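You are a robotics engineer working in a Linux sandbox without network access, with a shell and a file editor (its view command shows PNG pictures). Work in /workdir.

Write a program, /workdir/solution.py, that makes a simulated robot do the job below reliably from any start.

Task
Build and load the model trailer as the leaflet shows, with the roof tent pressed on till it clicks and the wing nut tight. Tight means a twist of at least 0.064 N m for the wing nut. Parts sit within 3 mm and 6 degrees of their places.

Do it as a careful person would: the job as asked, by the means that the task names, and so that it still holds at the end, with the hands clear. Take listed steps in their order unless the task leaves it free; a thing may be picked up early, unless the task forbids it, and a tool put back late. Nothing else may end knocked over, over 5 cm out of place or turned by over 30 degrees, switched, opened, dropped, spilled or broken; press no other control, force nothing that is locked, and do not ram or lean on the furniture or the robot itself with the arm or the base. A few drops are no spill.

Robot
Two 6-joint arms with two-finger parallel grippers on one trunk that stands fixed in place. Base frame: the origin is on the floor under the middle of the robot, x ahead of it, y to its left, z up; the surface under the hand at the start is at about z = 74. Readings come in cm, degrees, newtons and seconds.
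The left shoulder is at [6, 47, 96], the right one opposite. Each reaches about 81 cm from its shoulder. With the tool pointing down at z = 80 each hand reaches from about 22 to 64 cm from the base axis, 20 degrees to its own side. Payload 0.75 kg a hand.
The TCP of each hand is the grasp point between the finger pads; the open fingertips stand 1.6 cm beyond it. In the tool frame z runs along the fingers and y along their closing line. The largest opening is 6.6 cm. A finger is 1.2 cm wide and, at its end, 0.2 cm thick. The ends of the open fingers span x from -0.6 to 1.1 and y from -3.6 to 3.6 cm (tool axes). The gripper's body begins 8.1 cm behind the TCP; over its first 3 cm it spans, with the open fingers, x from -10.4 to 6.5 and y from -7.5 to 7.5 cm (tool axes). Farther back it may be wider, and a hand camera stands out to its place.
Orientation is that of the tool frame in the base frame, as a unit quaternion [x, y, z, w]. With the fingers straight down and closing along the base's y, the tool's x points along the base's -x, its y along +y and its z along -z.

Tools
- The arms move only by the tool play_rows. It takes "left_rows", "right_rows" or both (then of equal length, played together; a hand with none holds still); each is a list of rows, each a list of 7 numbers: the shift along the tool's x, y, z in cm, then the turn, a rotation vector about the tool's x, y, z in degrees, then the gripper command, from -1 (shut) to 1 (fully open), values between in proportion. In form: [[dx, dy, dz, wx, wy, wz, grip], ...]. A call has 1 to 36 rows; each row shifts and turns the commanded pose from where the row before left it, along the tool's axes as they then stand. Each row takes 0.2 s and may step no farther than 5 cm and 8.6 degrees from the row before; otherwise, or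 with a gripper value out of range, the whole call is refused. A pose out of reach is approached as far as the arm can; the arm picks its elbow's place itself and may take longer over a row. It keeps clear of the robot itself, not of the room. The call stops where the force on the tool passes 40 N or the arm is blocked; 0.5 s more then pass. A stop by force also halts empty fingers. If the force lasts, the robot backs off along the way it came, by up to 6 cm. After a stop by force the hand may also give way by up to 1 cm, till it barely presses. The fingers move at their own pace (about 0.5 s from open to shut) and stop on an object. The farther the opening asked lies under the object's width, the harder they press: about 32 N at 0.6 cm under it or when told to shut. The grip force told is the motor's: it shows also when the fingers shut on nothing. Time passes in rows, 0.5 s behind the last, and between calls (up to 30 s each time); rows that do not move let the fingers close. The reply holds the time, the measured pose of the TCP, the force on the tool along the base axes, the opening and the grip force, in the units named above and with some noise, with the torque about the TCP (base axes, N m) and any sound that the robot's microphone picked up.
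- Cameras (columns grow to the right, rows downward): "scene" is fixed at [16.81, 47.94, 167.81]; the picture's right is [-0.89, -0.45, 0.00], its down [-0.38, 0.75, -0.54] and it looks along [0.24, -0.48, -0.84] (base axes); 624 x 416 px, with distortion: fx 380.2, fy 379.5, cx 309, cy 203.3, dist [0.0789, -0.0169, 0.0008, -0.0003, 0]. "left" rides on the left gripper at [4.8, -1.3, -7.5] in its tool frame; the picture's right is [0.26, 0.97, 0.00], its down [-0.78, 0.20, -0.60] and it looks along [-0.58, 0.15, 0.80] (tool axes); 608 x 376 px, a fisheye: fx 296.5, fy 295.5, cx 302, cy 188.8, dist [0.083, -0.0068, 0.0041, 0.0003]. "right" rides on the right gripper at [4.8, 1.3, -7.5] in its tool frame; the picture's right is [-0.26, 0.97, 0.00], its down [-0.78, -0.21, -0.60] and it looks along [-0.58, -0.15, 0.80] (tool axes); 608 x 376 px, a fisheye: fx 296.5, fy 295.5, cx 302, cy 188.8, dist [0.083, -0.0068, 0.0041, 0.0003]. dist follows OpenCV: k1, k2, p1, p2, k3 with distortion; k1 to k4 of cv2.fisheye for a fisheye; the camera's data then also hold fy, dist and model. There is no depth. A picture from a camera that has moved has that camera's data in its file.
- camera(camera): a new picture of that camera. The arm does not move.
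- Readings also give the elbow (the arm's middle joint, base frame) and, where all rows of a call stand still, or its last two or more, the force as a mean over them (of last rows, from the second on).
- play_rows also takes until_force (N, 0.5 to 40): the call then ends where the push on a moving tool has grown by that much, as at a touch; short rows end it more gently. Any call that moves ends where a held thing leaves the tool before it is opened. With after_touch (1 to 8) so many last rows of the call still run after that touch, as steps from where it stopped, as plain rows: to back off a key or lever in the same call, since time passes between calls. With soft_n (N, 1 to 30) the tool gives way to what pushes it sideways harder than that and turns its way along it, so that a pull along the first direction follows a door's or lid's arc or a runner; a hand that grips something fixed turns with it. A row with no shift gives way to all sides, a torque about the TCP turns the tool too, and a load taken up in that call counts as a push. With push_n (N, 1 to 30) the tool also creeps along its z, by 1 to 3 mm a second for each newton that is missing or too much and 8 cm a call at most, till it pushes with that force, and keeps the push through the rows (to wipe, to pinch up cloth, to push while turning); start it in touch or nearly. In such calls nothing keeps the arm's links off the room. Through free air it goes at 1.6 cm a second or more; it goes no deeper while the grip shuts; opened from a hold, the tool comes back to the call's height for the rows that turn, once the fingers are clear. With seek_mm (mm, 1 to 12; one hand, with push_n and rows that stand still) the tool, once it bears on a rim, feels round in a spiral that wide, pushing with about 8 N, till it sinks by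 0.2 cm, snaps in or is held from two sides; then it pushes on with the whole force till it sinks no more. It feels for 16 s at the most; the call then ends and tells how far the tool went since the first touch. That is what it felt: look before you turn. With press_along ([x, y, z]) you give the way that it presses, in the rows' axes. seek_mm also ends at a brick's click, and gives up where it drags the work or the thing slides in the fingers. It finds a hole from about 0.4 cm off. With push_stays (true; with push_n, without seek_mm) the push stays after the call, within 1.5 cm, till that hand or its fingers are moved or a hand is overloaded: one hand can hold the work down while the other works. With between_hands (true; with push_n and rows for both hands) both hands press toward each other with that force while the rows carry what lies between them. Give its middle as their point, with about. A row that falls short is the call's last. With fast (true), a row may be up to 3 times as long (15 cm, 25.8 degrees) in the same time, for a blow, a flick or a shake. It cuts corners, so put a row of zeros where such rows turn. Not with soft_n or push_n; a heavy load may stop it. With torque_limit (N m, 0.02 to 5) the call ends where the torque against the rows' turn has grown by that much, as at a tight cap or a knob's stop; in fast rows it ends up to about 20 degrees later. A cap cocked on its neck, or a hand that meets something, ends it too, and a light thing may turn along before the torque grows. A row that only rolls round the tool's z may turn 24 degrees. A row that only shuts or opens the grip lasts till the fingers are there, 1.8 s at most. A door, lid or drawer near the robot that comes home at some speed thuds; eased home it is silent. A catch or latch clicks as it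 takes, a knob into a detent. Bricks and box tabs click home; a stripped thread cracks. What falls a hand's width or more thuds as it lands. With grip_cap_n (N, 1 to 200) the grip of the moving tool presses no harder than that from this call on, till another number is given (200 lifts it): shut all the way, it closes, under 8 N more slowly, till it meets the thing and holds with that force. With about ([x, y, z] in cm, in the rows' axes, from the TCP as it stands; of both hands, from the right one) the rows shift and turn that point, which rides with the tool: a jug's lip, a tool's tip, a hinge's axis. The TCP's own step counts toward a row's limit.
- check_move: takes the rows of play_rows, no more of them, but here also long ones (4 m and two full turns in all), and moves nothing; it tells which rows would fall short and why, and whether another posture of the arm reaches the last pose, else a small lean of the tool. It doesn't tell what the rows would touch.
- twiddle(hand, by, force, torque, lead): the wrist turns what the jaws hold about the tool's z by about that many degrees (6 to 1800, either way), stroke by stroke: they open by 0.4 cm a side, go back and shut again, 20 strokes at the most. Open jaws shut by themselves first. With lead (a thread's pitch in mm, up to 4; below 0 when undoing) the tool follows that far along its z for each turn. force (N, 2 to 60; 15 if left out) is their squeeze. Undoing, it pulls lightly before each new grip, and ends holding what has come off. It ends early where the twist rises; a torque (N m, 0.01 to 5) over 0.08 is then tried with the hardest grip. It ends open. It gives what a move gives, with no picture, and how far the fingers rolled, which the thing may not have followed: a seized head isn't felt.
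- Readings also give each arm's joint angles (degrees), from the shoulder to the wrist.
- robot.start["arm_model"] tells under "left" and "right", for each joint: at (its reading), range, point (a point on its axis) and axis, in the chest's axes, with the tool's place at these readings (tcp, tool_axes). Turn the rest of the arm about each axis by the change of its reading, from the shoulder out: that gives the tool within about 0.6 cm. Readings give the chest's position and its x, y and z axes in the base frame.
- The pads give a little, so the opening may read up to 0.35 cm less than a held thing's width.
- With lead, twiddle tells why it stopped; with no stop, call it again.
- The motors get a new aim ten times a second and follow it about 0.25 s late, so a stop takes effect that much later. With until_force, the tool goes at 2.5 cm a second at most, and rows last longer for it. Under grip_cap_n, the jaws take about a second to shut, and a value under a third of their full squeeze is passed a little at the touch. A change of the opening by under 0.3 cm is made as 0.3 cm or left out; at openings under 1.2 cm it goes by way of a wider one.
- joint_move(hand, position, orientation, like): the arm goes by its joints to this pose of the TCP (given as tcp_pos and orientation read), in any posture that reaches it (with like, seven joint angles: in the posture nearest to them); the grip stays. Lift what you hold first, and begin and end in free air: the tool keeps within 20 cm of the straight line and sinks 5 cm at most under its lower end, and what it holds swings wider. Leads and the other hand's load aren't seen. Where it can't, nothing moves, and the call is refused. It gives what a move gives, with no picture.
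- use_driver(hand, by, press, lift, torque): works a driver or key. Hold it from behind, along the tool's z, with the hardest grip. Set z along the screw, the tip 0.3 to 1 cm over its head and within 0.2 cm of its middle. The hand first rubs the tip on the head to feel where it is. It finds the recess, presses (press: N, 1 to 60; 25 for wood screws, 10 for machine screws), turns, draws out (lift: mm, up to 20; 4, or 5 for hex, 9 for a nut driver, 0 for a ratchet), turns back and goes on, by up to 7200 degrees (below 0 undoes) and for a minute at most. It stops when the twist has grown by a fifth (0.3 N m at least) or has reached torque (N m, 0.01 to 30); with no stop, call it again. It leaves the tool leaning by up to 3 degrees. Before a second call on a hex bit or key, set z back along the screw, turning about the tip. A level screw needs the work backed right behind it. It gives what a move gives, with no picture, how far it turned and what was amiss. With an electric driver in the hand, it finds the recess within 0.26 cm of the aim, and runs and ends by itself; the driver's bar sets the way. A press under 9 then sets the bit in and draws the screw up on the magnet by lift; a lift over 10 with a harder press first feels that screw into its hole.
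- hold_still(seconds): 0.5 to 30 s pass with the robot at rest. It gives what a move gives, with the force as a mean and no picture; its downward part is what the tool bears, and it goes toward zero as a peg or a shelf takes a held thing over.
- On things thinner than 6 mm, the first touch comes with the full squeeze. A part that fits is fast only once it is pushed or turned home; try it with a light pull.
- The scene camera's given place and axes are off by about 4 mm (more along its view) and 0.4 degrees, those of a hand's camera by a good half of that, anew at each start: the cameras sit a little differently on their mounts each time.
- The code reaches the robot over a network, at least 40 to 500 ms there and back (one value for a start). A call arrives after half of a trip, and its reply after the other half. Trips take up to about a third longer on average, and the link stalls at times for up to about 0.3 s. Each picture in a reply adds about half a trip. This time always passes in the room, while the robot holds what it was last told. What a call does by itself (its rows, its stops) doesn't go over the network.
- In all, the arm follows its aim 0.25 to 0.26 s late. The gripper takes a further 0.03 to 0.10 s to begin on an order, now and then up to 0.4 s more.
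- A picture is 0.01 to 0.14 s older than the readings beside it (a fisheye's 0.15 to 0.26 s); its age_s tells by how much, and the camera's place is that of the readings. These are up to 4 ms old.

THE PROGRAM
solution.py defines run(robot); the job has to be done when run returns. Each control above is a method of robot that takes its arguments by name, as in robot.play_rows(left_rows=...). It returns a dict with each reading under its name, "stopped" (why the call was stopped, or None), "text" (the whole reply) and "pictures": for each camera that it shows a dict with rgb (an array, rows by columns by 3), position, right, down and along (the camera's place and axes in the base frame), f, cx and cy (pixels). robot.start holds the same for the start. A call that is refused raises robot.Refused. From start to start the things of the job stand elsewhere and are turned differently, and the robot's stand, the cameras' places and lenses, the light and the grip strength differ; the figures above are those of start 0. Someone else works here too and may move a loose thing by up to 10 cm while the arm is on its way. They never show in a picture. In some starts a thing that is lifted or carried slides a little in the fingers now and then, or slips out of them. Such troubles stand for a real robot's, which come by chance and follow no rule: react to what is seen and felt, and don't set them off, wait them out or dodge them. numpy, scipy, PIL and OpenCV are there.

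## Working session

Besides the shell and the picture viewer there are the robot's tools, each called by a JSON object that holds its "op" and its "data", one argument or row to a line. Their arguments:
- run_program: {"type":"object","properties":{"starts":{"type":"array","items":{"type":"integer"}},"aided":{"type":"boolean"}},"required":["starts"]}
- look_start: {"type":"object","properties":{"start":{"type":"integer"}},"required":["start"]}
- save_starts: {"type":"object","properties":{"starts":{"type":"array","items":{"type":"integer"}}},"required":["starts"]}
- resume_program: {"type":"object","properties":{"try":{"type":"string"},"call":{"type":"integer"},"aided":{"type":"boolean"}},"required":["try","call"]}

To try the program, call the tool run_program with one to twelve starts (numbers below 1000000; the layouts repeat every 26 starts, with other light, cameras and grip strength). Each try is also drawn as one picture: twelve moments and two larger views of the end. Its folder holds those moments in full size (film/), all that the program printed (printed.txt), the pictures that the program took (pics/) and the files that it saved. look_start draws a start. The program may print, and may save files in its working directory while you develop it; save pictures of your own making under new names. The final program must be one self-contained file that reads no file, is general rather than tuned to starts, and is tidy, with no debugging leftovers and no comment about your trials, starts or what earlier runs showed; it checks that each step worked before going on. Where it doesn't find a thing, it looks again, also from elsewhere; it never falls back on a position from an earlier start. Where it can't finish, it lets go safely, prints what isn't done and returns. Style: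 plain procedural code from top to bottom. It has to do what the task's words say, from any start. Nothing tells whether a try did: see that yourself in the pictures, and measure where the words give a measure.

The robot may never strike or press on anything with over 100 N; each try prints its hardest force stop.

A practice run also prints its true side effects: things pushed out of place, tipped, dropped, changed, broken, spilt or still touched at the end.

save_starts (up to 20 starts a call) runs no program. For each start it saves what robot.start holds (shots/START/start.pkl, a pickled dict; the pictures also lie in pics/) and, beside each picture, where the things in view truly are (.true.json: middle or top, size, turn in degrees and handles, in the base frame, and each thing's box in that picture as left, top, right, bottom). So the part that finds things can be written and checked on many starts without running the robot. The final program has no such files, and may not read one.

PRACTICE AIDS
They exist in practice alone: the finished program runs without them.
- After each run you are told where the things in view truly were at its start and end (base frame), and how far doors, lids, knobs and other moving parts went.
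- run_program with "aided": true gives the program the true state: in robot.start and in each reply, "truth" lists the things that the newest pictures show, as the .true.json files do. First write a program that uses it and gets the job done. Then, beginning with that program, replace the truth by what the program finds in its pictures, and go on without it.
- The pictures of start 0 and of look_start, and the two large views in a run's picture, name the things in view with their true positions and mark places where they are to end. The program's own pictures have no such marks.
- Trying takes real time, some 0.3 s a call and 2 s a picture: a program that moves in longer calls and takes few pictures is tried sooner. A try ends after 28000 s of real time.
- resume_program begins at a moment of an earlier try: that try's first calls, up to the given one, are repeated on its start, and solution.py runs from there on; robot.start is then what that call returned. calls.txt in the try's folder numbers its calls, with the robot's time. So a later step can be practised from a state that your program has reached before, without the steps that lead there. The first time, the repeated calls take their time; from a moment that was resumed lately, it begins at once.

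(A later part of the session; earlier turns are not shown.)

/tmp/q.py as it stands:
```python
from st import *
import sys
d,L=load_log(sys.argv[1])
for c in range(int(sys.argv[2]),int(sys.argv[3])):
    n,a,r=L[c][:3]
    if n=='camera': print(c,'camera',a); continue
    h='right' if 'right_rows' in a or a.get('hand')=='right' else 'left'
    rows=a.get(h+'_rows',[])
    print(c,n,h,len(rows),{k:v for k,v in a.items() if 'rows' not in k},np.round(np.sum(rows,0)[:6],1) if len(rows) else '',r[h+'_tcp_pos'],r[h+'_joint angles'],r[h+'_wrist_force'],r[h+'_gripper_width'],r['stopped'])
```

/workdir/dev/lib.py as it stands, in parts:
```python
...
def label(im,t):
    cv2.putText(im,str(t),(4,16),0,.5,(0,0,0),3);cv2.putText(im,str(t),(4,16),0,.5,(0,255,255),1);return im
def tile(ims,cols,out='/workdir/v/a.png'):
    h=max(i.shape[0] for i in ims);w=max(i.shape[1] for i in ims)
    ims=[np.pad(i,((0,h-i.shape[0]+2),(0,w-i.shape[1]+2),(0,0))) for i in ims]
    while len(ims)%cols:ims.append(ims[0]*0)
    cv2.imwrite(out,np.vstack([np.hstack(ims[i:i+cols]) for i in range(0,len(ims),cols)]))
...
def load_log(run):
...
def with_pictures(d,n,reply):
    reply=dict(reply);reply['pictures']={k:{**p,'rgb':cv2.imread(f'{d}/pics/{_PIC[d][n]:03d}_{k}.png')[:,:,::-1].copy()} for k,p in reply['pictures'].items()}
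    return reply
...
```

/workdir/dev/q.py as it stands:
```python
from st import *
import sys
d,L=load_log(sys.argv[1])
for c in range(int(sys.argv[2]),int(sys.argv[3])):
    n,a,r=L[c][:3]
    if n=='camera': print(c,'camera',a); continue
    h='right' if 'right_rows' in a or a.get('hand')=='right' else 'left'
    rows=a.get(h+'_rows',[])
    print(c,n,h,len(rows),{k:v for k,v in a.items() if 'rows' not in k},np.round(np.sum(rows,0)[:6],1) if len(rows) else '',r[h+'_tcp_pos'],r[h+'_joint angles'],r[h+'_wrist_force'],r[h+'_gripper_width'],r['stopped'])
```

```bash
cd /workdir/runs/031_start171; awk '/CHECKPOINT 13 /,0' trace.txt | grep -vE "^ *(try|comb|trailer|carrier)" | cut -c1-220 | grep -vE "lowered|ready|across" | head -120
```

```text
[922] CHECKPOINT 13 time 1667.70 real 2434.35
[922]   plan 0.12 [0] 0
[922] MOVE hoop 2 right True 0.86 lean 10.03 10.00 [0.23 0.   7.91] [ 56.16 -19.52  80.95] 1667.70
[924]    stock 0.72 741.86 [-0.09  0.01 -0.03  0.26  0.18 -0.08]
[924]    sight hoop 2 0.58 87.65 [0.03 0.02 0.   0.07 0.02 0.05]
[927]    stock 0.73 696.69 [-0.01  0.   -0.   -0.05 -0.03 -0.02]
[927]    sight hoop 2 0.58 71.66 [ 0.03  0.04  0.01  0.21 -0.04  0.37]
[929]    in [ 0.01  0.02 -0.01 -0.14 -0.06  0.04]
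[930]    shut 0.79 0.86 27.20
[933]    load hoop 2 0.71 61.02 [-0.03  0.02 -0.09 -1.12 -0.25  0.44]
[933]    trailer 0.72 527.87 [-0.19  0.01  0.08  0.08  0.47 -0.14]
[933]     carrier 0.66 42.17 [-0.03 -0.04 -0.01 -0.04  0.01  0.07]
[935]   POST 21 6.14 0.06832769904839064 [ 0.68 -0.68 -0.26] 13.04
[939]    load hoop 2 0.69 59.32 [-0.01  0.02  0.03 -1.33 -0.38  0.01]
[939]    trailer 0.74 538.27 [ 0.06  0.05  0.01  0.09 -0.27 -0.07]
[939]     carrier 0.68 46.41 [-0.01 -0.02  0.   -0.02 -0.01 -0.05]
[940]    trailer 0.71 383.99 [ 0.01  0.19 -0.09 -0.26 -0.14 -0.57]
[940]     carrier 0.87 20.51 [ 0.01  0.01 -0.01  0.02 -0.02  0.01]
[940]   over 3.89 [-0.16 -0.24  3.98 -1.83  0.38 -0.  ]
[945]    load hoop 2 0.71 60.56 [-0.08 -0.    0.03 -1.13  0.38  0.01]
[945]    trailer 0.73 505.19 [-0.02  0.02 -0.04 -0.07  0.09  0.12]
[945]     carrier 0.69 45.37 [ 0.01 -0.02 -0.    0.   -0.02 -0.1 ]
[946]    trailer 0.69 368.81 [-0.    0.17 -0.06 -0.23 -0.18 -0.59]
[946]     carrier 0.87 18.91 [ 0.01  0.02 -0.01  0.01 -0.03  0.02]
[946]   over 3.17 [-0.03  0.04  3.49  0.56  0.41  0.21]
[956]   MISSED hoop 2 False
[960]    load hoop 2 0.71 59.28 [-0.04  0.04  0.05 -0.66  1.31 -0.17]
[960]    trailer 0.74 498.17 [0.01 0.02 0.02 0.1  0.01 0.06]
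[960]     carrier 0.62 36.54 [-0.   -0.02 -0.    0.01 -0.01 -0.01]
[961]    trailer 0.70 374.59 [-0.02  0.17 -0.05 -0.33 -0.19 -0.57]
[961]     carrier 0.95 22.27 [ 0.01  0.01 -0.01  0.02 -0.03  0.  ]
[961]   over 3.17 [-0.19 -0.08  3.13 -0.41  1.52  0.23]
[966]   MISSED hoop 2 False
[970]    load hoop 2 0.64 53.35 [-0.06  0.04  0.01 -1.32 -0.29  0.4 ]
[970]    trailer 0.77 551.03 [ 0.01 -0.02 -0.01 -0.05  0.05  0.11]
[970]     carrier 0.83 54.70 [ 0.   -0.03 -0.01 -0.   -0.02 -0.06]
[971]    trailer 0.73 387.81 [-0.02  0.22 -0.05 -0.27 -0.2  -0.59]
[971]     carrier 0.87 22.14 [ 0.    0.01 -0.01  0.02 -0.03  0.  ]
[971]   over 3.17 [ 0.07  0.16  3.23 -0.06 -0.53  0.03]
[977]    load hoop 2 0.71 58.70 [-0.05  0.04 -0.07 -1.3  -0.02  0.24]
[977]    trailer 0.78 472.97 [ 0.01  0.05 -0.   -0.05 -0.18  0.07]
[977]     carrier 0.77 43.63 [ 0.   -0.01  0.   -0.01  0.01  0.  ]
[978]    trailer 0.74 398.91 [-0.05  0.17 -0.05 -0.23 -0.04 -0.68]
[978]     carrier 0.83 23.45 [ 0.    0.02 -0.01  0.01 -0.02 -0.  ]
[978]   over 1.55 [ 0.1  -0.06  1.88  0.33 -0.11 -0.42]
[986]    load hoop 2 0.64 52.79 [-0.11  0.02  0.04 -0.86  0.48  0.15]
[986]    trailer 0.77 450.80 [ 0.    0.01 -0.02  0.06  0.05  0.01]
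[986]     carrier 0.70 42.48 [-0.01 -0.02  0.01 -0.02  0.02 -0.02]
[987]    trailer 0.73 394.44 [-0.01  0.17 -0.07 -0.21 -0.15 -0.46]
[987]     carrier 0.82 23.77 [-0.01  0.01 -0.01  0.01 -0.   -0.06]
[987]   in? 0.26 1.14 [ 0.2   0.16  1.11  0.04 -0.25  0.07]
[987]   MISSED hoop 2 False
[990]   POST 16 8.67 0.0285336410096363 [ 0.75 -0.2  -0.63] 17.98
[994]    load hoop 2 0.72 60.75 [-0.05  0.05  0.   -1.55  0.12  0.35]
[994]    trailer 0.76 485.11 [ 0.01  0.   -0.02  0.04 -0.02  0.08]
[994]     carrier 0.73 63.57 [-0.01 -0.02 -0.   -0.01 -0.01 -0.09]
[995]    trailer 0.75 707.19 [-0.06  0.05  0.13 -0.62 -0.33 -0.31]
[995]     carrier 0.67 158.01 [-0.01 -0.04 -0.01  0.13 -0.01 -0.12]
[995]   over 1.55 [-0.04  0.03  1.57 -0.27  0.16  0.08]
[1007]    load hoop 2 0.76 63.39 [-0.03  0.02 -0.03 -1.08 -0.04  0.29]
[1007]    trailer 0.74 391.55 [ 0.03  0.04  0.01 -0.09 -0.17  0.07]
[1007]     carrier 0.80 63.64 [-0.03 -0.02  0.   -0.    0.02 -0.05]
[1008]    trailer 0.75 685.15 [-0.04  0.05  0.1  -0.56 -0.08 -0.42]
[1008]     carrier 0.68 151.33 [-0.   -0.03 -0.01  0.05 -0.07 -0.15]
[1008]   in? 0.09 0.15 [ 0.05  0.03  0.14  0.4  -0.16  0.29]
[1014]    trailer 0.73 550.34 [-0.02  0.04  0.07  0.01  0.29 -0.18]
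[1014]     carrier 0.55 43.48 [-0.01  0.01 -0.01 -0.01  0.02  0.09]
[1014]   seated? 1 0.73 0.76 [-0.24  0.05  0.17  0.44  1.32  0.14]
[1016]    trailer 0.77 529.19 [ 0.12  0.14 -0.    0.06  0.26 -0.32]
[1016]     carrier 0.71 92.53 [-0.01 -0.01 -0.02  0.06  0.01  0.08]
[1016]   seated? 2 0.69 0.73 [-0.24  0.05  0.17  0.44  1.32  0.14]
[1018]    trailer 0.70 641.22 [-0.04  0.02  0.05  0.13  0.56 -0.1 ]
[1018]     carrier 0.72 140.40 [-0.02  0.14 -0.03 -0.1   0.    0.08]
[1018]   seated? 3 0.72 0.76 [-0.35 -0.26  0.27 -0.79  1.8  -0.01]
[1020]    trailer 0.69 818.39 [ 0.14 -0.03  0.06  0.04  0.07  0.  ]
[1020]     carrier 0.50 108.64 [ 0.01  0.01  0.03 -0.1  -0.02 -0.03]
[1020]   seated? 4 0.73 0.74 [-0.24  0.05  0.17  0.44  1.32  0.14]
[1023]    trailer 0.71 1213.35 [ 0.11  0.14  0.1   0.   -0.25 -0.16]
[1023]     carrier 0.67 295.25 [ 0.    0.02 -0.04 -0.04 -0.02  0.  ]
[1025]    trailer 0.72 1088.39 [-0.04  0.15 -0.07  0.39  0.12 -0.22]
[1025]     carrier 0.74 256.80 [ 0.    0.02 -0.01 -0.01  0.05  0.05]
[1027]    trailer 0.73 1009.50 [ 0.   -0.06  0.2  -0.5   0.39 -0.25]
[1027]     carrier 0.69 272.87 [ 0.04 -0.   -0.02  0.13 -0.03  0.25]
[1030]    trailer 0.69 896.11 [ 0.04  0.15  0.05  0.3   0.21 -0.11]
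[1030]     carrier 0.38 51.83 [ 0.01 -0.01  0.02  0.03 -0.01  0.08]
[1032]    trailer 0.70 1249.83 [-0.02  0.05  0.06 -0.01  0.32 -0.11]
[1032]     carrier 0.54 221.07 [ 0.02 -0.02  0.01  0.16 -0.21  0.19]
[1034]    trailer 0.69 1050.16 [ 0.16 -0.04  0.09 -0.06  0.15 -0.  ]
[1034]     carrier 0.52 118.21 [ 0.01  0.    0.02  0.14 -0.03  0.09]
[1034]   inspected mudguard 1 3 0.79 0
[1034]   inspected mudguard 2 3 0.82 0
[1034]   inspected tank 1 3 0.88 0
[1034]   inspected cooler 1 3 0.86 0
[1034]   inspected chest 1 3 0.93 0
[1034]   inspected can 1 3 0.81 0
[1034]   inspected can 2 3 0.77 0
[1034]   inspected bottle 1 3 0.87 0
[1034]   inspected side 1 3 0.89 0
[1034]   inspected side 2 3 0.88 0
[1034]   inspected end 1 3 0.81 0
[1034]   inspected end 2 3 0.86 0
[1034]   inspected hoop 1 3 0.82 0
[1034]   inspected hoop 2 3 0.78 0
[1034] CHECKPOINT 14 time 1871.10 real 2683.78
[1034] stand (-6.4, -3, -20) 2.80 13.32
[1034] DRAW 0.63 29.95 [-0.33  0.53  0.    0.    0.   29.95] [-5.6  -6.89  2.91] 10.00 [ 0.31  0.11  0.97 12.  ] [0.3  0.03 0.41 0.29]
[1036]    trailer 0.75 468.27 [ 0.09  0.13  0.02 -0.1   0.06 -0.14]
[1036]     carrier 0.66 29.83 [ 0.   -0.02  0.    0.    0.    0.02]
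[1039]    trailer 0.68 428.39 [-0.03  0.01  0.    0.08 -0.28  0.12]
[1039]     carrier 0.78 43.59 [ 0.   -0.05 -0.   -0.01 -0.02  0.07]
[1041]    in [ 0.09  0.02 -0.07 -0.11 -0.01  0.03]
[1042]    shut 0.49 0.56 27.00
[1043]   short [ 1.25 -0.6   0.08 -0.26 -0.34  2.79] [-1.5, -7.9, 0.8]
[1044]   drawn [ 1.7  -0.95  0.1  -0.56 -0.78 -1.29] 0.98 [-1.5, -11.9, 1.4]
[1050]    trailer 0.22 153.49 [ 0.26 -0.55 -0.41  0.24  0.6   4.8 ]
[1052]   large [(np.float64(0.2), 235), (np.float64(0.19), 202), (np.float64(0.16), 235)]
[1054]   large [(np.float64(0.2), 240), (np.float64(0.19), 182), (np.float64(0.17), 238)]
[1056]   large [(np.float64(0.18), 296), (np.float64(0.32), 453), (np.float64(0.17), 226)]
[1056] DRAW 1.95 1.29 [ 1.7  -0.95  0.1  -0.56 -0.78 -1.29] [-5.6  -0.5   2.82] 5.00 [0.31 0.05 0.46 0.47] [0.3  0.03 0.41 0.29]
[1059]    trailer 0.17 166.99 [-0.08  0.46 -0.09  0.96  0.98  1.31]
```

```bash
cd /workdir/runs/031_start171; awk '/CHECKPOINT 14 /,0' trace.txt | grep -vE "^\[[0-9]+\] *(try|comb|carrier)" | cut -c1-200 | sed -n 1,90p; ls; ls film | head -20; cat /workdir/dev/ov.py | head -60
```

```text
[1034] CHECKPOINT 14 time 1871.10 real 2683.78
[1034] stand (-6.4, -3, -20) 2.80 13.32
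[1034] DRAW 0.63 29.95 [-0.33  0.53  0.    0.    0.   29.95] [-5.6  -6.89  2.91] 10.00 [ 0.31  0.11  0.97 12.  ] [0.3  0.03 0.41 0.29]
[1036]    trailer 0.75 468.27 [ 0.09  0.13  0.02 -0.1   0.06 -0.14]
[1039]    trailer 0.68 428.39 [-0.03  0.01  0.    0.08 -0.28  0.12]
[1041]    in [ 0.09  0.02 -0.07 -0.11 -0.01  0.03]
[1042]    shut 0.49 0.56 27.00
[1043]   short [ 1.25 -0.6   0.08 -0.26 -0.34  2.79] [-1.5, -7.9, 0.8]
[1044]   drawn [ 1.7  -0.95  0.1  -0.56 -0.78 -1.29] 0.98 [-1.5, -11.9, 1.4]
[1050]    trailer 0.22 153.49 [ 0.26 -0.55 -0.41  0.24  0.6   4.8 ]
[1052]   large [(np.float64(0.2), 235), (np.float64(0.19), 202), (np.float64(0.16), 235)]
[1054]   large [(np.float64(0.2), 240), (np.float64(0.19), 182), (np.float64(0.17), 238)]
[1056]   large [(np.float64(0.18), 296), (np.float64(0.32), 453), (np.float64(0.17), 226)]
[1056] DRAW 1.95 1.29 [ 1.7  -0.95  0.1  -0.56 -0.78 -1.29] [-5.6  -0.5   2.82] 5.00 [0.31 0.05 0.46 0.47] [0.3  0.03 0.41 0.29]
[1059]    trailer 0.17 166.99 [-0.08  0.46 -0.09  0.96  0.98  1.31]
[1061]   large [(np.float64(0.19), 223), (np.float64(0.25), 281), (np.float64(0.16), 262)]
[1063]   large [(np.float64(0.32), 403), (np.float64(0.19), 232), (np.float64(0.17), 168)]
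[1065]   large [(np.float64(0.22), 302), (np.float64(0.19), 129), (np.float64(0.21), 218)]
[1065] DRAW 1.95 1.29 [ 1.7  -0.95  0.1  -0.56 -0.78 -1.29] [-5.6  -0.5   2.82] 5.00 [0.31 0.05 0.46 0.47] [0.3  0.03 0.41 0.29]
[1068]    trailer 0.16 168.36 [-0.59  0.59 -0.14  0.98  0.73 -0.07]
[1070]   large [(np.float64(0.24), 292), (np.float64(0.21), 235), (np.float64(0.18), 272)]
[1072]   large [(np.float64(0.22), 260), (np.float64(0.16), 185), (np.float64(0.16), 152)]
[1074]   large [(np.float64(0.2), 310), (np.float64(0.17), 126), (np.float64(0.12), 162)]
[1074] DRAW 1.95 1.29 [ 1.7  -0.95  0.1  -0.56 -0.78 -1.29] [-5.6  -0.5   2.82] 5.00 [0.31 0.05 0.46 0.47] [0.3  0.03 0.41 0.29]
[1077]    trailer 0.15 150.34 [-0.25 -0.35 -0.21  0.27  0.49 -0.85]
[1079]   large [(np.float64(0.22), 259), (np.float64(0.17), 216), (np.float64(0.19), 204)]
[1081]   large [(np.float64(0.33), 404), (np.float64(0.19), 180), (np.float64(0.16), 203)]
[1083]   large [(np.float64(0.25), 348), (np.float64(0.17), 202), (np.float64(0.26), 356)]
[1083]   plan 0.75 [0] 0
[1083] MOVE rack 1 right True 0.45 lean 4.90 5.00 [-5.07 -2.7   2.02] [ 55.88 -12.38  88.28] 2041.10
[1086]    stock 0.84 561.73 [-0.03  0.1   0.08  0.63 -0.14  0.11]
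[1086]    sight rack 1 0.80 319.02 [-0.   -0.01 -0.01  0.09 -0.13  0.14]
[1089]    stock 0.90 474.04 [-0.02 -0.04 -0.04 -0.05  0.21 -0.16]
[1089]    sight rack 1 0.92 293.53 [-0.   -0.01 -0.01  0.04 -0.24  0.12]
[1091]    in [ 0.08  0.01 -0.04 -0.11  0.01 -0.14]
[1092]    shut 0.41 0.45 27.60
[1092]   OUT [-0.77 -0.64  0.  ]
[1097]    load rack 1 0.86 231.24 [-0.07  0.02  0.14 -0.49  0.14 -0.48]
[1097]    trailer 0.19 32.36 [-0.14 -0.98  0.05 -0.23 -0.04 -0.57]
[1099]   large [(np.float64(0.17), 12), (np.float64(0.25), 13), (np.float64(0.38), 33)]
[1101]   large [(np.float64(0.54), 5), (np.float64(0.48), 6), (np.float64(0.58), 5)]
[1103]   large [(np.float64(0.31), 12), (np.float64(0.54), 5), (np.float64(0.22), 62)]
[1107]    load rack 1 0.84 224.62 [-0.01  0.    0.02  0.08 -0.07 -0.02]
[1107]    trailer 0.20 44.65 [-0.12 -0.09 -0.09 -0.08 -0.15  0.62]
[1109]   large [(np.float64(0.55), 23), (np.float64(0.37), 36), (np.float64(0.54), 14)]
[1111]   large [(np.float64(0.54), 4), (np.float64(0.11), 11), (np.float64(0.16), 1)]
[1113]   large [(np.float64(0.44), 3), (np.float64(0.32), 12), (np.float64(0.3), 65)]
[1113] INSERT FAILED
[1119]    load rack 1 0.89 238.61 [ 0.01 -0.   -0.02  0.05 -0.15  0.16]
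[1119]    stock 0.96 212.21 [ 0.05 -0.07 -1.55 -0.02 -0.18 -0.14]
[1126]   ready 2 0.02 [-0.01  0.01  1.56  0.05  0.09 -0.05]
[1127]   lowered 0.88 [ 0.02  0.01  0.96  0.01  0.05 -0.08] [-3.3, -1.0, 2.3]
[1128]   lowered 0.37 [ 0.01  0.01  0.16  0.03 -0.27  0.07] [-4.1, -0.4, 0.9]
[1129]   lowered -0.15 [ 0.07  0.02  0.07  0.01 -0.09  0.11] [-7.6, -0.9, 1.6]
[1133]   plan 0.97 [0] 0
[1133] MOVE rack 1 right True 0.45 lean 15.35 15.00 [-5.07 -2.13  2.12] [ 55.88 -12.38  88.28] 2170.50
[1135]    stock 0.78 824.27 [-0.01 -0.09 -0.16 -0.27  0.19 -0.05]
[1135]    sight rack 1 0.75 534.48 [ 0.    0.03 -0.   -0.06 -0.22 -0.27]
[1138]    stock 0.74 650.97 [-0.04 -0.01  0.04  0.06  0.28  0.34]
[1138]    sight rack 1 0.74 481.25 [ 0.02  0.03 -0.01 -0.17 -0.16 -0.53]
[1142]    in [-0.05  0.02  0.05 -0.1  -0.14 -0.13]
[1143]    shut 0.41 0.45 27.20
[1143]   OUT [-0.77 -0.64  0.  ]
[1148]    load rack 1 0.77 210.63 [ 0.01 -0.02  0.04  0.18 -0.02  0.11]
[1148]    trailer 0.15 47.75 [-1.18  0.75  0.05  0.14  0.22  1.47]
[1150]   large [(np.float64(0.21), 42), (np.float64(0.15), 28), (np.float64(0.17), 34)]
[1152]   large [(np.float64(0.21), 50), (np.float64(0.25), 128), (np.float64(0.43), 35)]
[1154]   large [(np.float64(0.15), 19), (np.float64(0.17), 24), (np.float64(0.14), 1)]
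[1157]    load rack 1 0.76 213.04 [ 0.01  0.01  0.01 -0.27 -0.09 -0.16]
[1157]    trailer 0.20 70.36 [-1.57  0.43 -0.15 -0.08  0.22  2.63]
[1159]   large [(np.float64(0.2), 97), (np.float64(0.23), 50), (np.float64(0.17), 53)]
[1161]   large [(np.float64(0.27), 64), (np.float64(0.46), 13), (np.float64(0.24), 35)]
[1163]   large [(np.float64(0.18), 26), (np.float64(0.3), 1), (np.float64(0.16), 26)]
[1163] INSERT FAILED
[1168]    load rack 1 0.84 234.67 [ 0.    0.01 -0.04 -0.15  0.23  0.26]
[1168]    stock 0.93 219.19 [ 0.1  -0.16 -1.43 -0.27 -0.56  0.62]
[1173]   ready 1 0.05 [-0.    0.02  1.55  0.01  0.04  0.19]
[1174]   lowered 0.88 [ 0.06  0.01  0.93 -0.04  0.01  0.04] [-2.2, -1.7, 0.5]
[1175]   lowered 0.37 [ 0.18 -0.02  0.56  0.04 -0.17 -0.21] [-2.3, 0.4, 0.6]
[1176]   lowered -0.15 [ 0.19 -0.02  0.05 -0.04 -0.27 -0.05] [0.7, 0.3, 1.9]
[1180]   plan 0.75 [0] 0
[1180] MOVE rack 1 right True 0.45 lean 4.65 5.00 [-5.07 -2.7   2.02] [ 55.88 -12.38  88.28] 2288.40
[1182]    stock 0.64 423.98 [-0.06  0.19  0.03  0.98  0.3   0.09]
[1182]    sight rack 1 0.75 290.62 [ 0.03 -0.08 -0.04  0.37  0.27  0.01]
[1185]    stock 0.70 378.49 [-0.11  0.12  0.06 -0.83 -0.52  0.11]
[1185]    sight rack 1 0.78 252.92 [ 0.11 -0.02 -0.08 -0.04  0.57  0.05]
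[1187]    in [0.05 0.01 0.01 0.12 0.03 0.4 ]
[1188]    shut 0.41 0.45 27.00
[1188]   OUT [-0.77 -0.64  0.  ]
[1193]    load rack 1 0.87 234.24 [-0.25  0.02  0.23 -0.44  0.55 -0.43]
calls.txt
ck_1034.pkl
ck_177.pkl
ck_243.pkl
ck_309.pkl
ck_36.pkl
ck_397.pkl
ck_452.pkl
ck_483.pkl
ck_509.pkl
ck_615.pkl
ck_681.pkl
ck_712.pkl
ck_802.pkl
ck_851.pkl
ck_922.pkl
film
film.png
fits.pkl
log.pkl
pics
printed.txt
solution.py
trace.txt
00_0s.png
01_60s.png
02_192s.png
03_297s.png
04_488s.png
05_767s.png
06_1163s.png
07_1443s.png
08_1781s.png
09_2206s.png
10_3027s.png
11_3424s.png
from st import *
import sys,lib
def fits_of(run):
    d,L=load_log(run);out=[]
    with open(d+'/fits.pkl','rb') as f:
        while True:
            try: out.append(pickle.load(f))
            except EOFError: break
    return d,L,out
def view_of(job,d,L,fit):
    p=with_pictures(d,fit['call'],L[fit['call']][2])['pictures'][fit['by']]
    v=make_view(p,fit['camera']);v['tool']=fit['tool'];v['by']=fit['by'];v['width']=fit['width']
    v['hand']=[(job['gripper']['fingers'][s],fit['tool']@frame((0,s*fit['width']/2,0)),0.1) for s in SIDES]
    return v
if __name__=='__main__':
    run=sys.argv[1];d,L,F=fits_of(run);job=job_at(run,40);ims=[];sc=int(sys.argv[3]) if len(sys.argv)>3 else 3
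    box=eval(sys.argv[4]) if len(sys.argv)>4 else (0,0,608,376)
    for c in eval(sys.argv[2]):
        fs=[f for f in F if f['call']==c];v=view_of(job,d,L,fs[0]);items=[]
        for t in job['things']: t['pose'],t['seat']=fs[-1]['things'][t['name']]
        for f in fs:
            if f['label']=='trailer': items.append((loaded_trailer(job),f['pose']))
            else: items.append((thing(job,f['label'].split(' ',1)[1])['shape'],f['pose'],(0,255,255)))
        im=draw(v,items,sc,others=[(i[0],i[1],-0.02) for i in items])
        ims.append(label(im[box[1]*sc:box[3]*sc,box[0]*sc:box[2]*sc].copy(),c))
    tile(ims,int(sys.argv[5]) if len(sys.argv)>5 else 1)
```

```bash
cd /workdir/runs/031_start171; ls pics | awk -F_ '$1+0>=1036 && $1+0<=1056' | tr '\n' ' '; cd /workdir/dev; python3 q.py 031_start171 1039 1050 | cut -c1-400; cat /workdir/runs/031_start171/printed.txt
```

```text
1036_right.json 1036_right.png 1037_left.json 1037_left.png 1045_right.json 1045_right.png 1046_left.json 1046_left.png 1053_right.json 1053_right.png 1054_left.json 1054_left.png 1039 camera {'camera': 'right'}
1040 play_rows right 6 {} [-0.1 -0.1  2.9 -0.1 -0.1 -0.3] [49.73, -17.27, 84.55] [37.4, 45.7, 0.0, 60.7, -8.6, 78.4, 119.5] [0.6, 0.8, 2.4] 1.46 None
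1041 play_rows right 2 {} [-0.  -0.   0.6  0.   0.   0. ] [49.74, -17.32, 84.0] [37.3, 45.9, 0.0, 61.3, -8.6, 77.5, 119.5] [1.1, 0.6, 2.2] 1.46 None
1042 play_rows right 2 {} [0. 0. 0. 0. 0. 0.] [49.76, -17.33, 83.95] [37.3, 45.9, 0.0, 61.4, -8.6, 77.3, 119.3] [4.1, 3.9, 8.4] 0.49 None
1043 play_rows right 24 {} [ 2.5 -3.2 -0.6  5.   0.1 29.5] [47.77, -16.16, 84.04] [38.6, 46.9, 0.0, 59.5, -5.7, 82.0, 146.8] [-1.5, -7.9, 0.8] 0.86 None
1044 play_rows right 7 {} [ 0.9 -1.5 -0.2  0.5 -0.   2.7] [47.73, -16.09, 84.05] [38.7, 47.3, 0.0, 58.7, -5.6, 82.8, 150.9] [-1.5, -11.9, 1.4] 0.98 None
1045 play_rows right 2 {} [-1.7  3.2 -0.3 -1.4 -0.  -1.3] [47.79, -16.09, 84.03] [38.6, 47.3, 0.0, 58.6, -5.6, 82.8, 149.3] [3.0, 1.1, -0.8] 0.95 None
1046 play_rows right 2 {} [0. 0. 0. 0. 0. 0.] [47.79, -16.09, 84.04] [38.6, 47.3, 0.0, 58.6, -5.6, 82.8, 150.7] [-0.3, 1.5, -0.2] 1.34 None
1047 play_rows right 6 {} [ 0.1  0.1 -3.3 -0.5  0.7 -0.3] [47.86, -15.86, 86.29] [38.8, 46.8, 0.0, 55.2, -5.5, 87.0, 150.5] [1.0, 1.0, -3.3] 1.34 None
1048 play_rows right 5 {} [ 0.2 -0.2 -6.4  0.6 -1.  -0.4] [48.36, -14.42, 93.91] [39.7, 48.6, 0.0, 37.1, -5.7, 102.8, 149.8] [-9.8, -8.7, -2.1] 1.34 None
1049 play_rows right 2 {} [0. 0. 0. 0. 0. 0.] [48.31, -14.4, 93.65] [39.7, 48.6, 0.0, 37.7, -5.6, 102.3, 149.8] [5.3, 4.2, 1.7] 6.58 None
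began 19:23:25
Not done: rack, wheel, tent, nut
ended 20:39:14 calls 1676 real 4549 in robot 3554 cpu 619
```

```bash
cd /workdir/dev; cat > v171.py <<'EOF'
from st import *
import sys
run=sys.argv[1];d,L=load_log(run);ims=[]
for c in eval(sys.argv[2]):
    r=with_pictures(d,c,L[c][2])
    for k,p in r['pictures'].items():
        ims.append(label(cv2.cvtColor(p['rgb'],cv2.COLOR_RGB2BGR).copy() if False else p['rgb'].copy(),c))
tile(ims,int(sys.argv[3]))
EOF
python3 v171.py 031_start171 "[1034,1036,1039,1050,1052,1054,1056,1059]" 2
```

```text
(no output)
```

View /workdir/v/a.png

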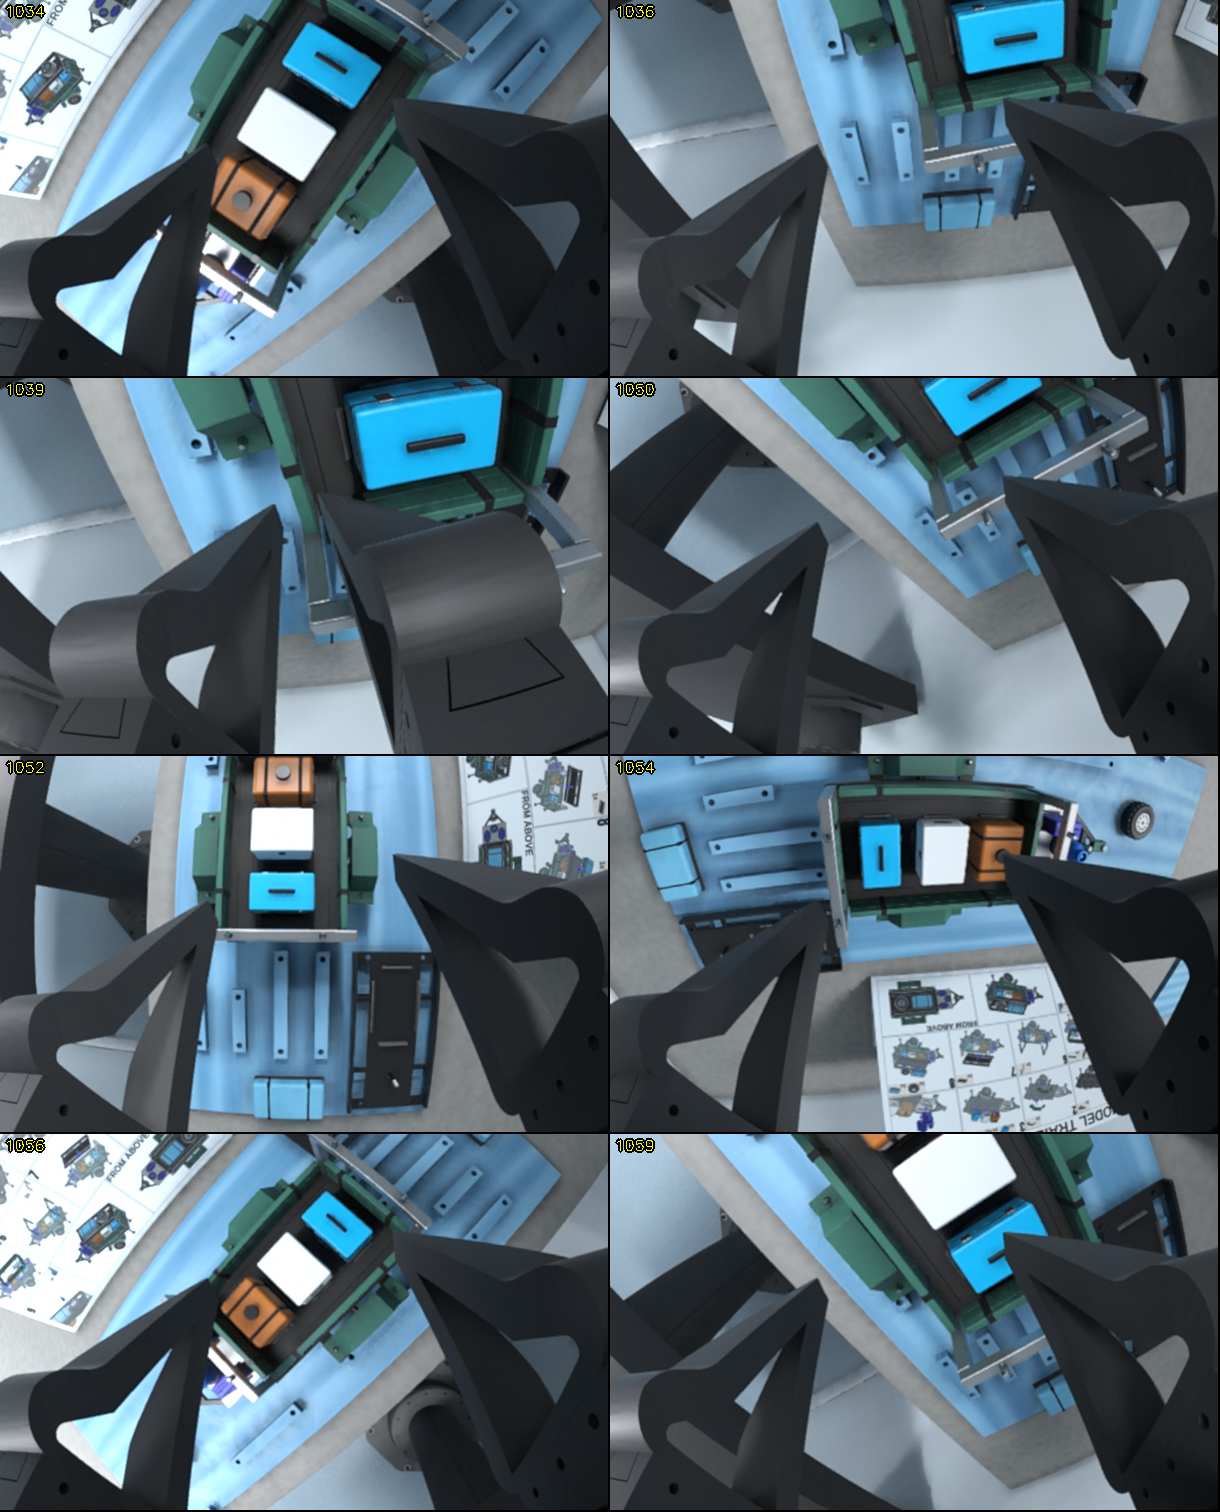

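```bash
cd /workdir; grep -n "def find_large" -A32 src/55_find.py; grep -E "stand|DRAW|short|drawn" runs/031_start171/trace.txt | cut -c1-200 | head -20; python3 - <<'EOF'
from PIL import Image
a=Image.open('/workdir/runs/031_start171/film/08_1781s.png');b=Image.open('/workdir/runs/031_start171/film/11_3424s.png');print(a.size)
im=Image.new('RGB',(a.width*2,a.height));im.paste(a,(0,0));im.paste(b,(a.width,0));im.save('/workdir/v/b.png')
EOF
```

```text
86:def find_large(view, shape, middle, reach, others):
87-    """The best fit of a large level shape within reach of a pose, or None."""
88-    steps = np.arange(-reach, reach + 1, 5)
89-    guesses = [frame((x, y, 0)) @ middle @ turn(2, yaw) for x in steps for y in steps for yaw in (-6, -2, 2, 6)]
90-    fits = [fit_pose(view, shape, pose, wrist_doubt(view, pose, 0.6, 2.5) + spread(1, 1, 0.1, 0.1, 0.1, 3), others)
91-            for _, pose in rough_poses(view, {"kind": None, "shape": shape}, guesses, 3.5, 3, others)]
92-    trace("  large", [(round(fit["match"], 2), round(fit["count"])) for fit in fits])
93-    fits = [fit for fit in fits if fit["match"] > 0.55 and fit["count"] > 150]
94-    return max(fits, key=lambda fit: fit["match"], default=None)
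95-
96-
97-def ground_height(job, points):
98-    """The height of the board or table under each point."""
99-    board = job["board"]["pose"]
100-    on_board = (np.abs(carry(inverse(board), points)[..., :2]) < BOARD_HALF).all(-1)
101-    return board[2, 3] - BOARD_THICK * ~on_board
102-
103-
104-def rested(job, thing, pose):
105-    """The pose, raised or lowered until the thing touches the board or table."""
106-    points = carry(pose, thing["skin"])
107-    return raised(pose, (ground_height(job, points) - points[:, 2]).max())
108-
109-
110-def laid_on(heights, thing, pose):
111-    """The pose, raised or lowered until the thing touches a height map."""
112-    return raised(pose, -headroom(heights, carry(pose, thing["skin"])) - MARGINS[0])
113-
114-
115-def tipped(heights, thing, pose):
116-    """The pose in which a thing comes to lie on a height map when it is let go in this one."""
117-    middle, random = thing["skin"].mean(0), np.random.default_rng(0)
118-    arms = np.linalg.norm(np.cross(np.eye(3)[:, None], thing["skin"] - middle), axis=2).max(1)
[36] stand (-5.2, -1, -10) 15.60 30.10
[36] DRAW 5.30 10.00 [ 4.92  1.96  0.    0.    0.   10.  ] [-8.9   3.3  -1.28] 20.00 [12.] [2.96]
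[46]   short [ 1.01 -0.13  0.15 -0.58 -0.67  1.64] [8.5, 7.2, -4.1]
[47]   drawn [-0.03 -0.24  0.14 -0.44 -0.68 -0.8 ] 1.39 [-3.6, -9.3, 0.0]
[53] DRAW 0.19 0.15 [ 0.13 -0.14  0.04  0.04  0.1  -0.15] [-8.83  3.3  -1.23] 15.00 [8.93] [8.62]
[177] stand (-6, -2, 0) 10.40 13.64
[177] DRAW 1.26 10.16 [  0.83   0.94   0.     0.     0.   -10.16] [-8.83  3.3  -1.23] 15.00 [1.01 1.   0.39 0.07 1.12 0.52 0.49 0.69 0.07] [1.   0.53 0.19 0.04 1.02 0.49 0.31 0.92 0.02]
[186]   short [-0.15  0.02  0.04  0.29 -0.34 -0.64] [7.8, 10.7, -1.7]
[187]   drawn [-0.17 -0.01 -0.    0.26 -0.07 -0.5 ] 1.38 [3.6, 5.5, -3.1]
[193] DRAW 0.20 0.74 [-0.11 -0.17 -0.02  0.28  0.67 -0.74] [-8.68  3.3  -1.13] 5.00 [1.   0.56 0.2  0.05 1.12 0.53 0.33 0.91 0.02] [1.   0.53 0.19 0.04 1.02 0.49 0.31 0.92 0.02]
[712] stand (-6.4, -2, 10) 8.13 13.17
[712] DRAW 0.25 10.83 [  0.19  -0.16   0.     0.     0.   -10.83] [-5.6  -7.1   2.86] 0.00 [8.21 0.16 0.95 0.01] [1.72 0.26 0.54 0.05]
[721]   short [-0.32  0.48 -0.02  0.22  0.45 -1.92] [-8.6, -4.5, 1.9]
[722]   drawn [-0.01  0.3  -0.03  0.13  0.43  0.74] 0.59 [-1.8, 1.6, 4.4]
[728] DRAW 0.77 5.60 [ 0.72 -0.29 -0.02  0.55  0.1  -5.6 ] [-5.6   0.3   2.89] 5.00 [7.87 0.33 0.75 0.05] [1.72 0.32 0.54 0.05]
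[739]   short [ 0.21 -0.32  0.1   0.16 -0.49 -0.34] [12.7, 9.7, -1.9]
[740]   drawn [-0.22 -0.3   0.11  0.02 -0.3   2.29] 0.50 [11.3, 6.4, -3.2]
[746] DRAW 0.54 0.27 [-0.14 -0.52 -0.01 -0.42  0.02 -0.27] [-5.6  -0.5   2.82] 5.00 [2.13 0.33 0.53 0.05] [7.63 0.32 0.54 0.05]
[1034] stand (-6.4, -3, -20) 2.80 13.32
[1034] DRAW 0.63 29.95 [-0.33  0.53  0.    0.    0.   29.95] [-5.6  -6.89  2.91] 10.00 [ 0.31  0.11  0.97 12.  ] [0.3  0.03 0.41 0.29]
(640, 400)
```

View /workdir/v/b.png

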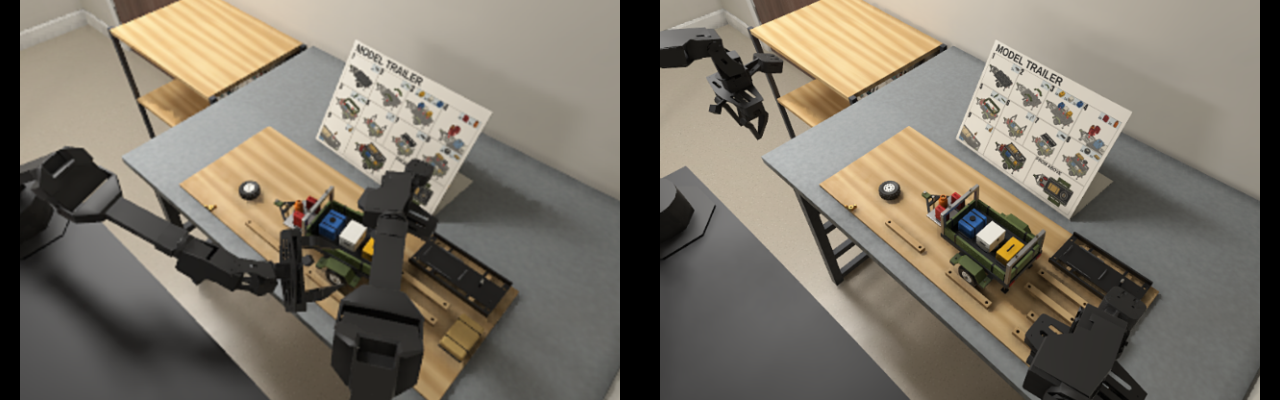

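```bash
cd /workdir; sed -n 1,75p src/25_models.py; cat src/45_space.py | sed -n 1,70p; cat dev/t14.py; cat dev/st.py | head -50
```

```text
# ---------------------------------------------------------------------------------------------
# The kit and the gripper. A part's origin is the middle of the face that it stands on.
# Each model gives its solids, its painted outlines and its screens.
# ---------------------------------------------------------------------------------------------
SIDES = (-1, 1)
TABLE_HEIGHT, BOARD_THICK, BOARD_HALF, DECK_HEIGHT = 74.0, 0.85, (16.5, 41.0), 6.24


def pocket(x, y, z, half_x, half_y, high):
    """Four low ribs, chamfered on the inside, round the place of a part."""
    play, outer = 0.11, 0.4
    section = ((play, 0), (outer, 0), (outer, high), (0.23, high), (play, high - 0.2))
    ribs = [[(t * 0.7 * half_x, s * (half_y + d), h) for d, h in section for t in SIDES] for s in SIDES]
    ribs += [[(s * (half_x + d), t * 0.7 * half_y, h) for d, h in section for t in SIDES] for s in SIDES]
    return [np.array(rib) + (x, y, z) for rib in ribs]


def trailer_model():
    """The origin is the middle of the deck's top; y points to the hitch."""
    high, tray, bracket, tray_x, hitch_x, bracket_y = 0.5, -0.6, -1.8, 4.4, 0.68, 0.68
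    solids = [slab(6.2, 10.0, -1.2, 0), block(-tray_x, tray_x, 10, 16.6, -1.2, tray),
              block(-hitch_x, hitch_x, 20.1, 22.25, -1.6, -0.3, 0.14)]
    solids += pocket(0, 5.6, 0, 2.8, 2.1, high) + pocket(0, 0, 0, 2.7, 2.0, high)
    solids += pocket(0, -5.6, 0, 2.9, 1.7, high)
    cup_y, cup_z = 15.0, 0.05
    marks = [circle_mark(0, cup_y, cup_z, 1.17), circle_mark(0, cup_y, cup_z, 1.45)]
    screens = [lathe(0, 18.6, [(0.35, -6.2), (0.35, 0.9)], 6), lathe(0, 21.7, [(0.4, -0.5), (0.4, 0.7)], 6)]
    screens += [slab(0.75, 0.75, -6.2, -5.9) + (x, y, 0) for x, y in ((0, 18.6), (-4.4, -8.5), (4.4, -8.5))]
    for s in SIDES:
        solids += pocket(s * 2.7, 12.7, tray, 0.8, 1.7, 0.48)
        solids.append(strut((s * 3.4, 16.6), (s * 0.65, 20.2), 0.7, -1.4, -1.0))
        for y in (3.3, -5.3):
            solids += [block(s * 6, s * 9.4, y - bracket_y, y + bracket_y, -2.3, bracket), peg(s * 8.0, y, bracket, 1.06, 0.22)]
        marks += [circle_mark(s * x, t * y, 0, 0.33) for t in SIDES for x, y in ((5.6, 9.4), (3.0, 9.4), (5.6, 5.5))]
        screens.append(lathe(0, 0, [(2.85, -1.1), (2.85, 1.1)], 12)[:, ::-1] + (s * 7.9, -1, -3.4))
    return solids, marks, screens


def board_model():
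    """The board with its holders, and the leaflet behind it. The origin is the middle of the board's top."""
    solids, marks, wide, high = [slab(*BOARD_HALF, -BOARD_THICK, 0)], [], 0.8, 1.25
    for x, y, half in ((-12.5, -10.05, 6.37), (-12.5, 10.97, 6.37), (-13.0, -27.55, 3.88), (-8.0, -27.55, 3.88),
                       (-3.0, -25.53, 6.49), (1.8, -25.53, 6.49)):
        solids.append(block(x - wide, x + wide, y - half, y + half, 0, high))
        marks += [circle_mark(x, y + s * (half - 0.88), high, 0.32) for s in SIDES]
    solids += [block(6.0, 15.0, y - 0.5, y + 0.5, 0, 1.0) for y in (-34.55, -23.53)]
    leaflet = [block(21.5 + 0.3 * z, 42, -31, 17, z, z + 4) for z in range(-1, 30, 4)]
    return solids, marks, leaflet


def tank_model():
    half_y, top, cap = 2.1, 3.45, 0.68
    solids = [slab(2.8, half_y, 0, top, 0.44), lathe(0, 0, [(cap, top), (cap, 3.87)])]
    return solids, [mark for s in SIDES for mark in strap_marks(s * 1.6, 0.35, half_y + 0.03, 0.3, top + 0.02)], []


def cooler_model():
    grip, latch = 0.8, 0.3
    solids = [slab(2.7, 2.0, 0, 2.85, 0.3), slab(2.75, 2.05, 2.78, 3.45, 0.16)]
    solids += [block(s * 2.6, s * 2.76, -grip, grip, 1.9, 2.33) for s in SIDES]
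    solids += [block(-latch, latch, s * 1.9, s * 2.1, 2.33, 3.13) for s in SIDES]
    return solids, [], []


def chest_model():
    solids = [slab(2.88, 1.71, 0, 2.9, 0.22), slab(1.2, 0.2, 2.87, 3.05)]
    solids += [block(t * 1.31, t * 1.89, s * 1.6, s * 1.76, 1.55, 2.33) for s in SIDES for t in SIDES]
    return solids, [], []


def can_model():
    return [slab(1.68, 0.79, 0, 3.9, 0.22), slab(1.07, 0.18, 4.15, 4.47)], [], []


def bottle_model():
# ---------------------------------------------------------------------------------------------
# Free space: a map of how high things stand, against which the hand and its load are checked.
# ---------------------------------------------------------------------------------------------
CELL, MAP_CORNER, MAP_SIZE = 0.1, np.array([10, -75]), (900, 1500)
MARGINS = (0.1, 0.3, 0.6, 1.2, 2.0)
TRUNK = [block(10, 17.5, -75, 75, 70, 85)] + [block(10, 19.3, s * 39, s * 57, 70, 88) for s in SIDES]


def skin(solids, spacing):
    """Points spread over the surfaces of convex solids."""
    points = []
    for corners in solids:
        for a, b, c in corners[ConvexHull(corners).simplices]:
            n = int(max(np.linalg.norm([b - a, c - a, c - b], axis=1)) / spacing * 1.5) + 1
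            i, j = np.nonzero(np.add.outer(np.arange(n + 1), np.arange(n + 1)) <= n)
            points.append(a + np.outer(i, b - a) / n + np.outer(j, c - a) / n)
    points = np.concatenate([*solids, *points])
    return points[np.unique(np.round(points / spacing), axis=0, return_index=True)[1]]


def gripper_model():
    """The fingers and the housing as shapes, and surface points of a finger and of the gripper's body."""
    finger = finger_solids(1)
    tip, root = skin([np.concatenate(finger)], 0.25), skin(finger, 0.6)
    body = [block(-2.2, 2.2, -7.5, 7.5, -10.2, -7.0), block(3.6, 6.5, -3.6, 3.6, -11, -6.8),
            block(-10.4, 6.5, -3.2, 3.2, -15, -9.6), block(-3.5, 3.5, -3.5, 3.5, -24, -9.6)]
    return {"fingers": {side: make_shape(finger_solids(side)) for side in SIDES}, "housing": make_shape(body, spacing=5),
            "finger": np.vstack([tip[tip[:, 2] > -2], root[root[:, 2] < -2]]), "body": skin(body, 1.2)}


def height_map(job, without=(), bottoms=(0, np.inf)):
    """For each of the margins, the height of the things when they are grown by that margin.
    Only solids count whose bottoms lie between the given heights."""
    heights = np.full(MAP_SIZE, job["board"]["pose"][2, 3] - BOARD_THICK, np.float32)
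    solids = [carry(thing["pose"], solid) for thing in job["things"] for solid in thing["shape"]["solids"]
              if thing["pose"] is not None and thing["name"] not in without]
    solids = [solid for solid in TRUNK + solids if bottoms[0] < solid[:, 2].min() < bottoms[1]]
    for solid in sorted(solids, key=lambda solid: solid[:, 2].max()):
        cells = np.round((solid[:, 1::-1] - MAP_CORNER[::-1]) / CELL).astype(np.int32)
        cv2.fillConvexPoly(heights, cv2.convexHull(cells), float(solid[:, 2].max()))
    grown, kernels = [], [cv2.getStructuringElement(kind, (3, 3)) for kind in (cv2.MORPH_CROSS, cv2.MORPH_RECT)]
    for step in range(1, round(MARGINS[-1] / CELL) + 1):
        heights = cv2.dilate(heights, kernels[step % 2])
        if round(step * CELL, 2) in MARGINS:
            grown.append(heights + step * CELL)
    return grown


def heights_over(heights, points):
    cells = np.clip(np.round((points[:, :2] - MAP_CORNER) / CELL).astype(int), 0, np.array(MAP_SIZE) - 1)
    return points[:, 2] - heights[cells[:, 0], cells[:, 1]]


def headroom(heights, points):
    """How far the lowest of the points lies above a height map."""
    return heights_over(heights, points).min()


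def finger_points(job, *openings):
    finger = job["gripper"]["finger"]
    return np.vstack([(finger + (0, opening / 2, 0)) * (1, side, 1) for side in SIDES for opening in openings])


def clearance(job, space, pose, fingers):
    """0 if the hand at this pose would touch something, up to 3 with ample room."""
    fingers, body = carry(pose, fingers), carry(pose, job["gripper"]["body"])
    level = 0
    while level < 3 and headroom(space[level], fingers) > 0 and headroom(space[level + 2], body) > 0:
        level += 1
    return level
from st import *
import glob as _g
import lib,time,sys
def fake(job,stand,steps):
    print('draw',to_twist(inverse(job['home'])@stand),trailer_grasp(job,stand)[1][:3,3],round(np.linalg.norm(carry(stand,(0,-5.22,10.45+2.36+19.97))-SHOULDERS['right']),2), reach_costs(job,[frame((0.4,0,0))@stand,stand],steps).T)
lib.draw_trailer=fake
for run in sys.argv[1:]:
    d,L=load_log(run)
    cks=sorted((int(p.split('_')[-1][:-4]),pickle.load(open(p,'rb'))['label']) for p in _g.glob(d+'/ck_*.pkl'))
    print(run,[l.split(' ',1)[1].strip() for l in open(d+'/trace.txt') if ' stand ' in l])
    for call,number in cks:
        if number in STAGES:
            job=job_at(run,call);t=time.time();lib.make_room(job,number);print('  ',number,round(time.time()-t,1))
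import glob as _g
from lib import *
def job_at(run,call=10**9):
    """job at the last checkpoint <= call, with later sightings"""
    d,L=load_log(run)
    n=max(k for k in (int(p.split('_')[-1][:-4]) for p in _g.glob(d+'/ck_*.pkl')) if k<=call)
    kept=pickle.load(open(f'{d}/ck_{n}.pkl','rb'))
    global measure_mount
    import lib
    old=lib.measure_mount;lib.measure_mount=lambda *a:None
    class R: start=L[0][2]
    job=lib.new_job(R);lib.measure_mount=old
    poses=kept.pop('poses');job.update(kept)
    for p in job['lenses'].values(): p['rgb']=np.zeros((376,608,3),np.uint8)
    for a in job['arms'].values(): a.setdefault('posts',[])
    for t in job['things']: t['pose'],t['seat']=poses[t['name']]
    if call>n and _o.path.exists(d+'/fits.pkl'):
        with open(d+'/fits.pkl','rb') as f:
            while True:
                try: fit=pickle.load(f)
                except EOFError: break
                if n<fit['call']<=call:
                    for t in job['things']: t['pose'],t['seat']=fit['things'][t['name']]
    return job
import glob as _g, os as _o
def thing(job,name): return next(t for t in job['things'] if t['name']==name)
def top(job,out='/workdir/v/a.png',extra=()):
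    h=height_map(job)[0];im=cv2.applyColorMap(np.clip((h-73.5)*22,0,255).astype(np.uint8),cv2.COLORMAP_TURBO)
    for pts,c in extra:
        for p in pts: cv2.circle(im,tuple(np.round((p[1::-1]-MAP_CORNER[::-1])/CELL).astype(int)),1,c,-1)
    im=im[50:750,150:1350][::-1,::-1].copy()
    if out: cv2.imwrite(out,im)
    return im
```

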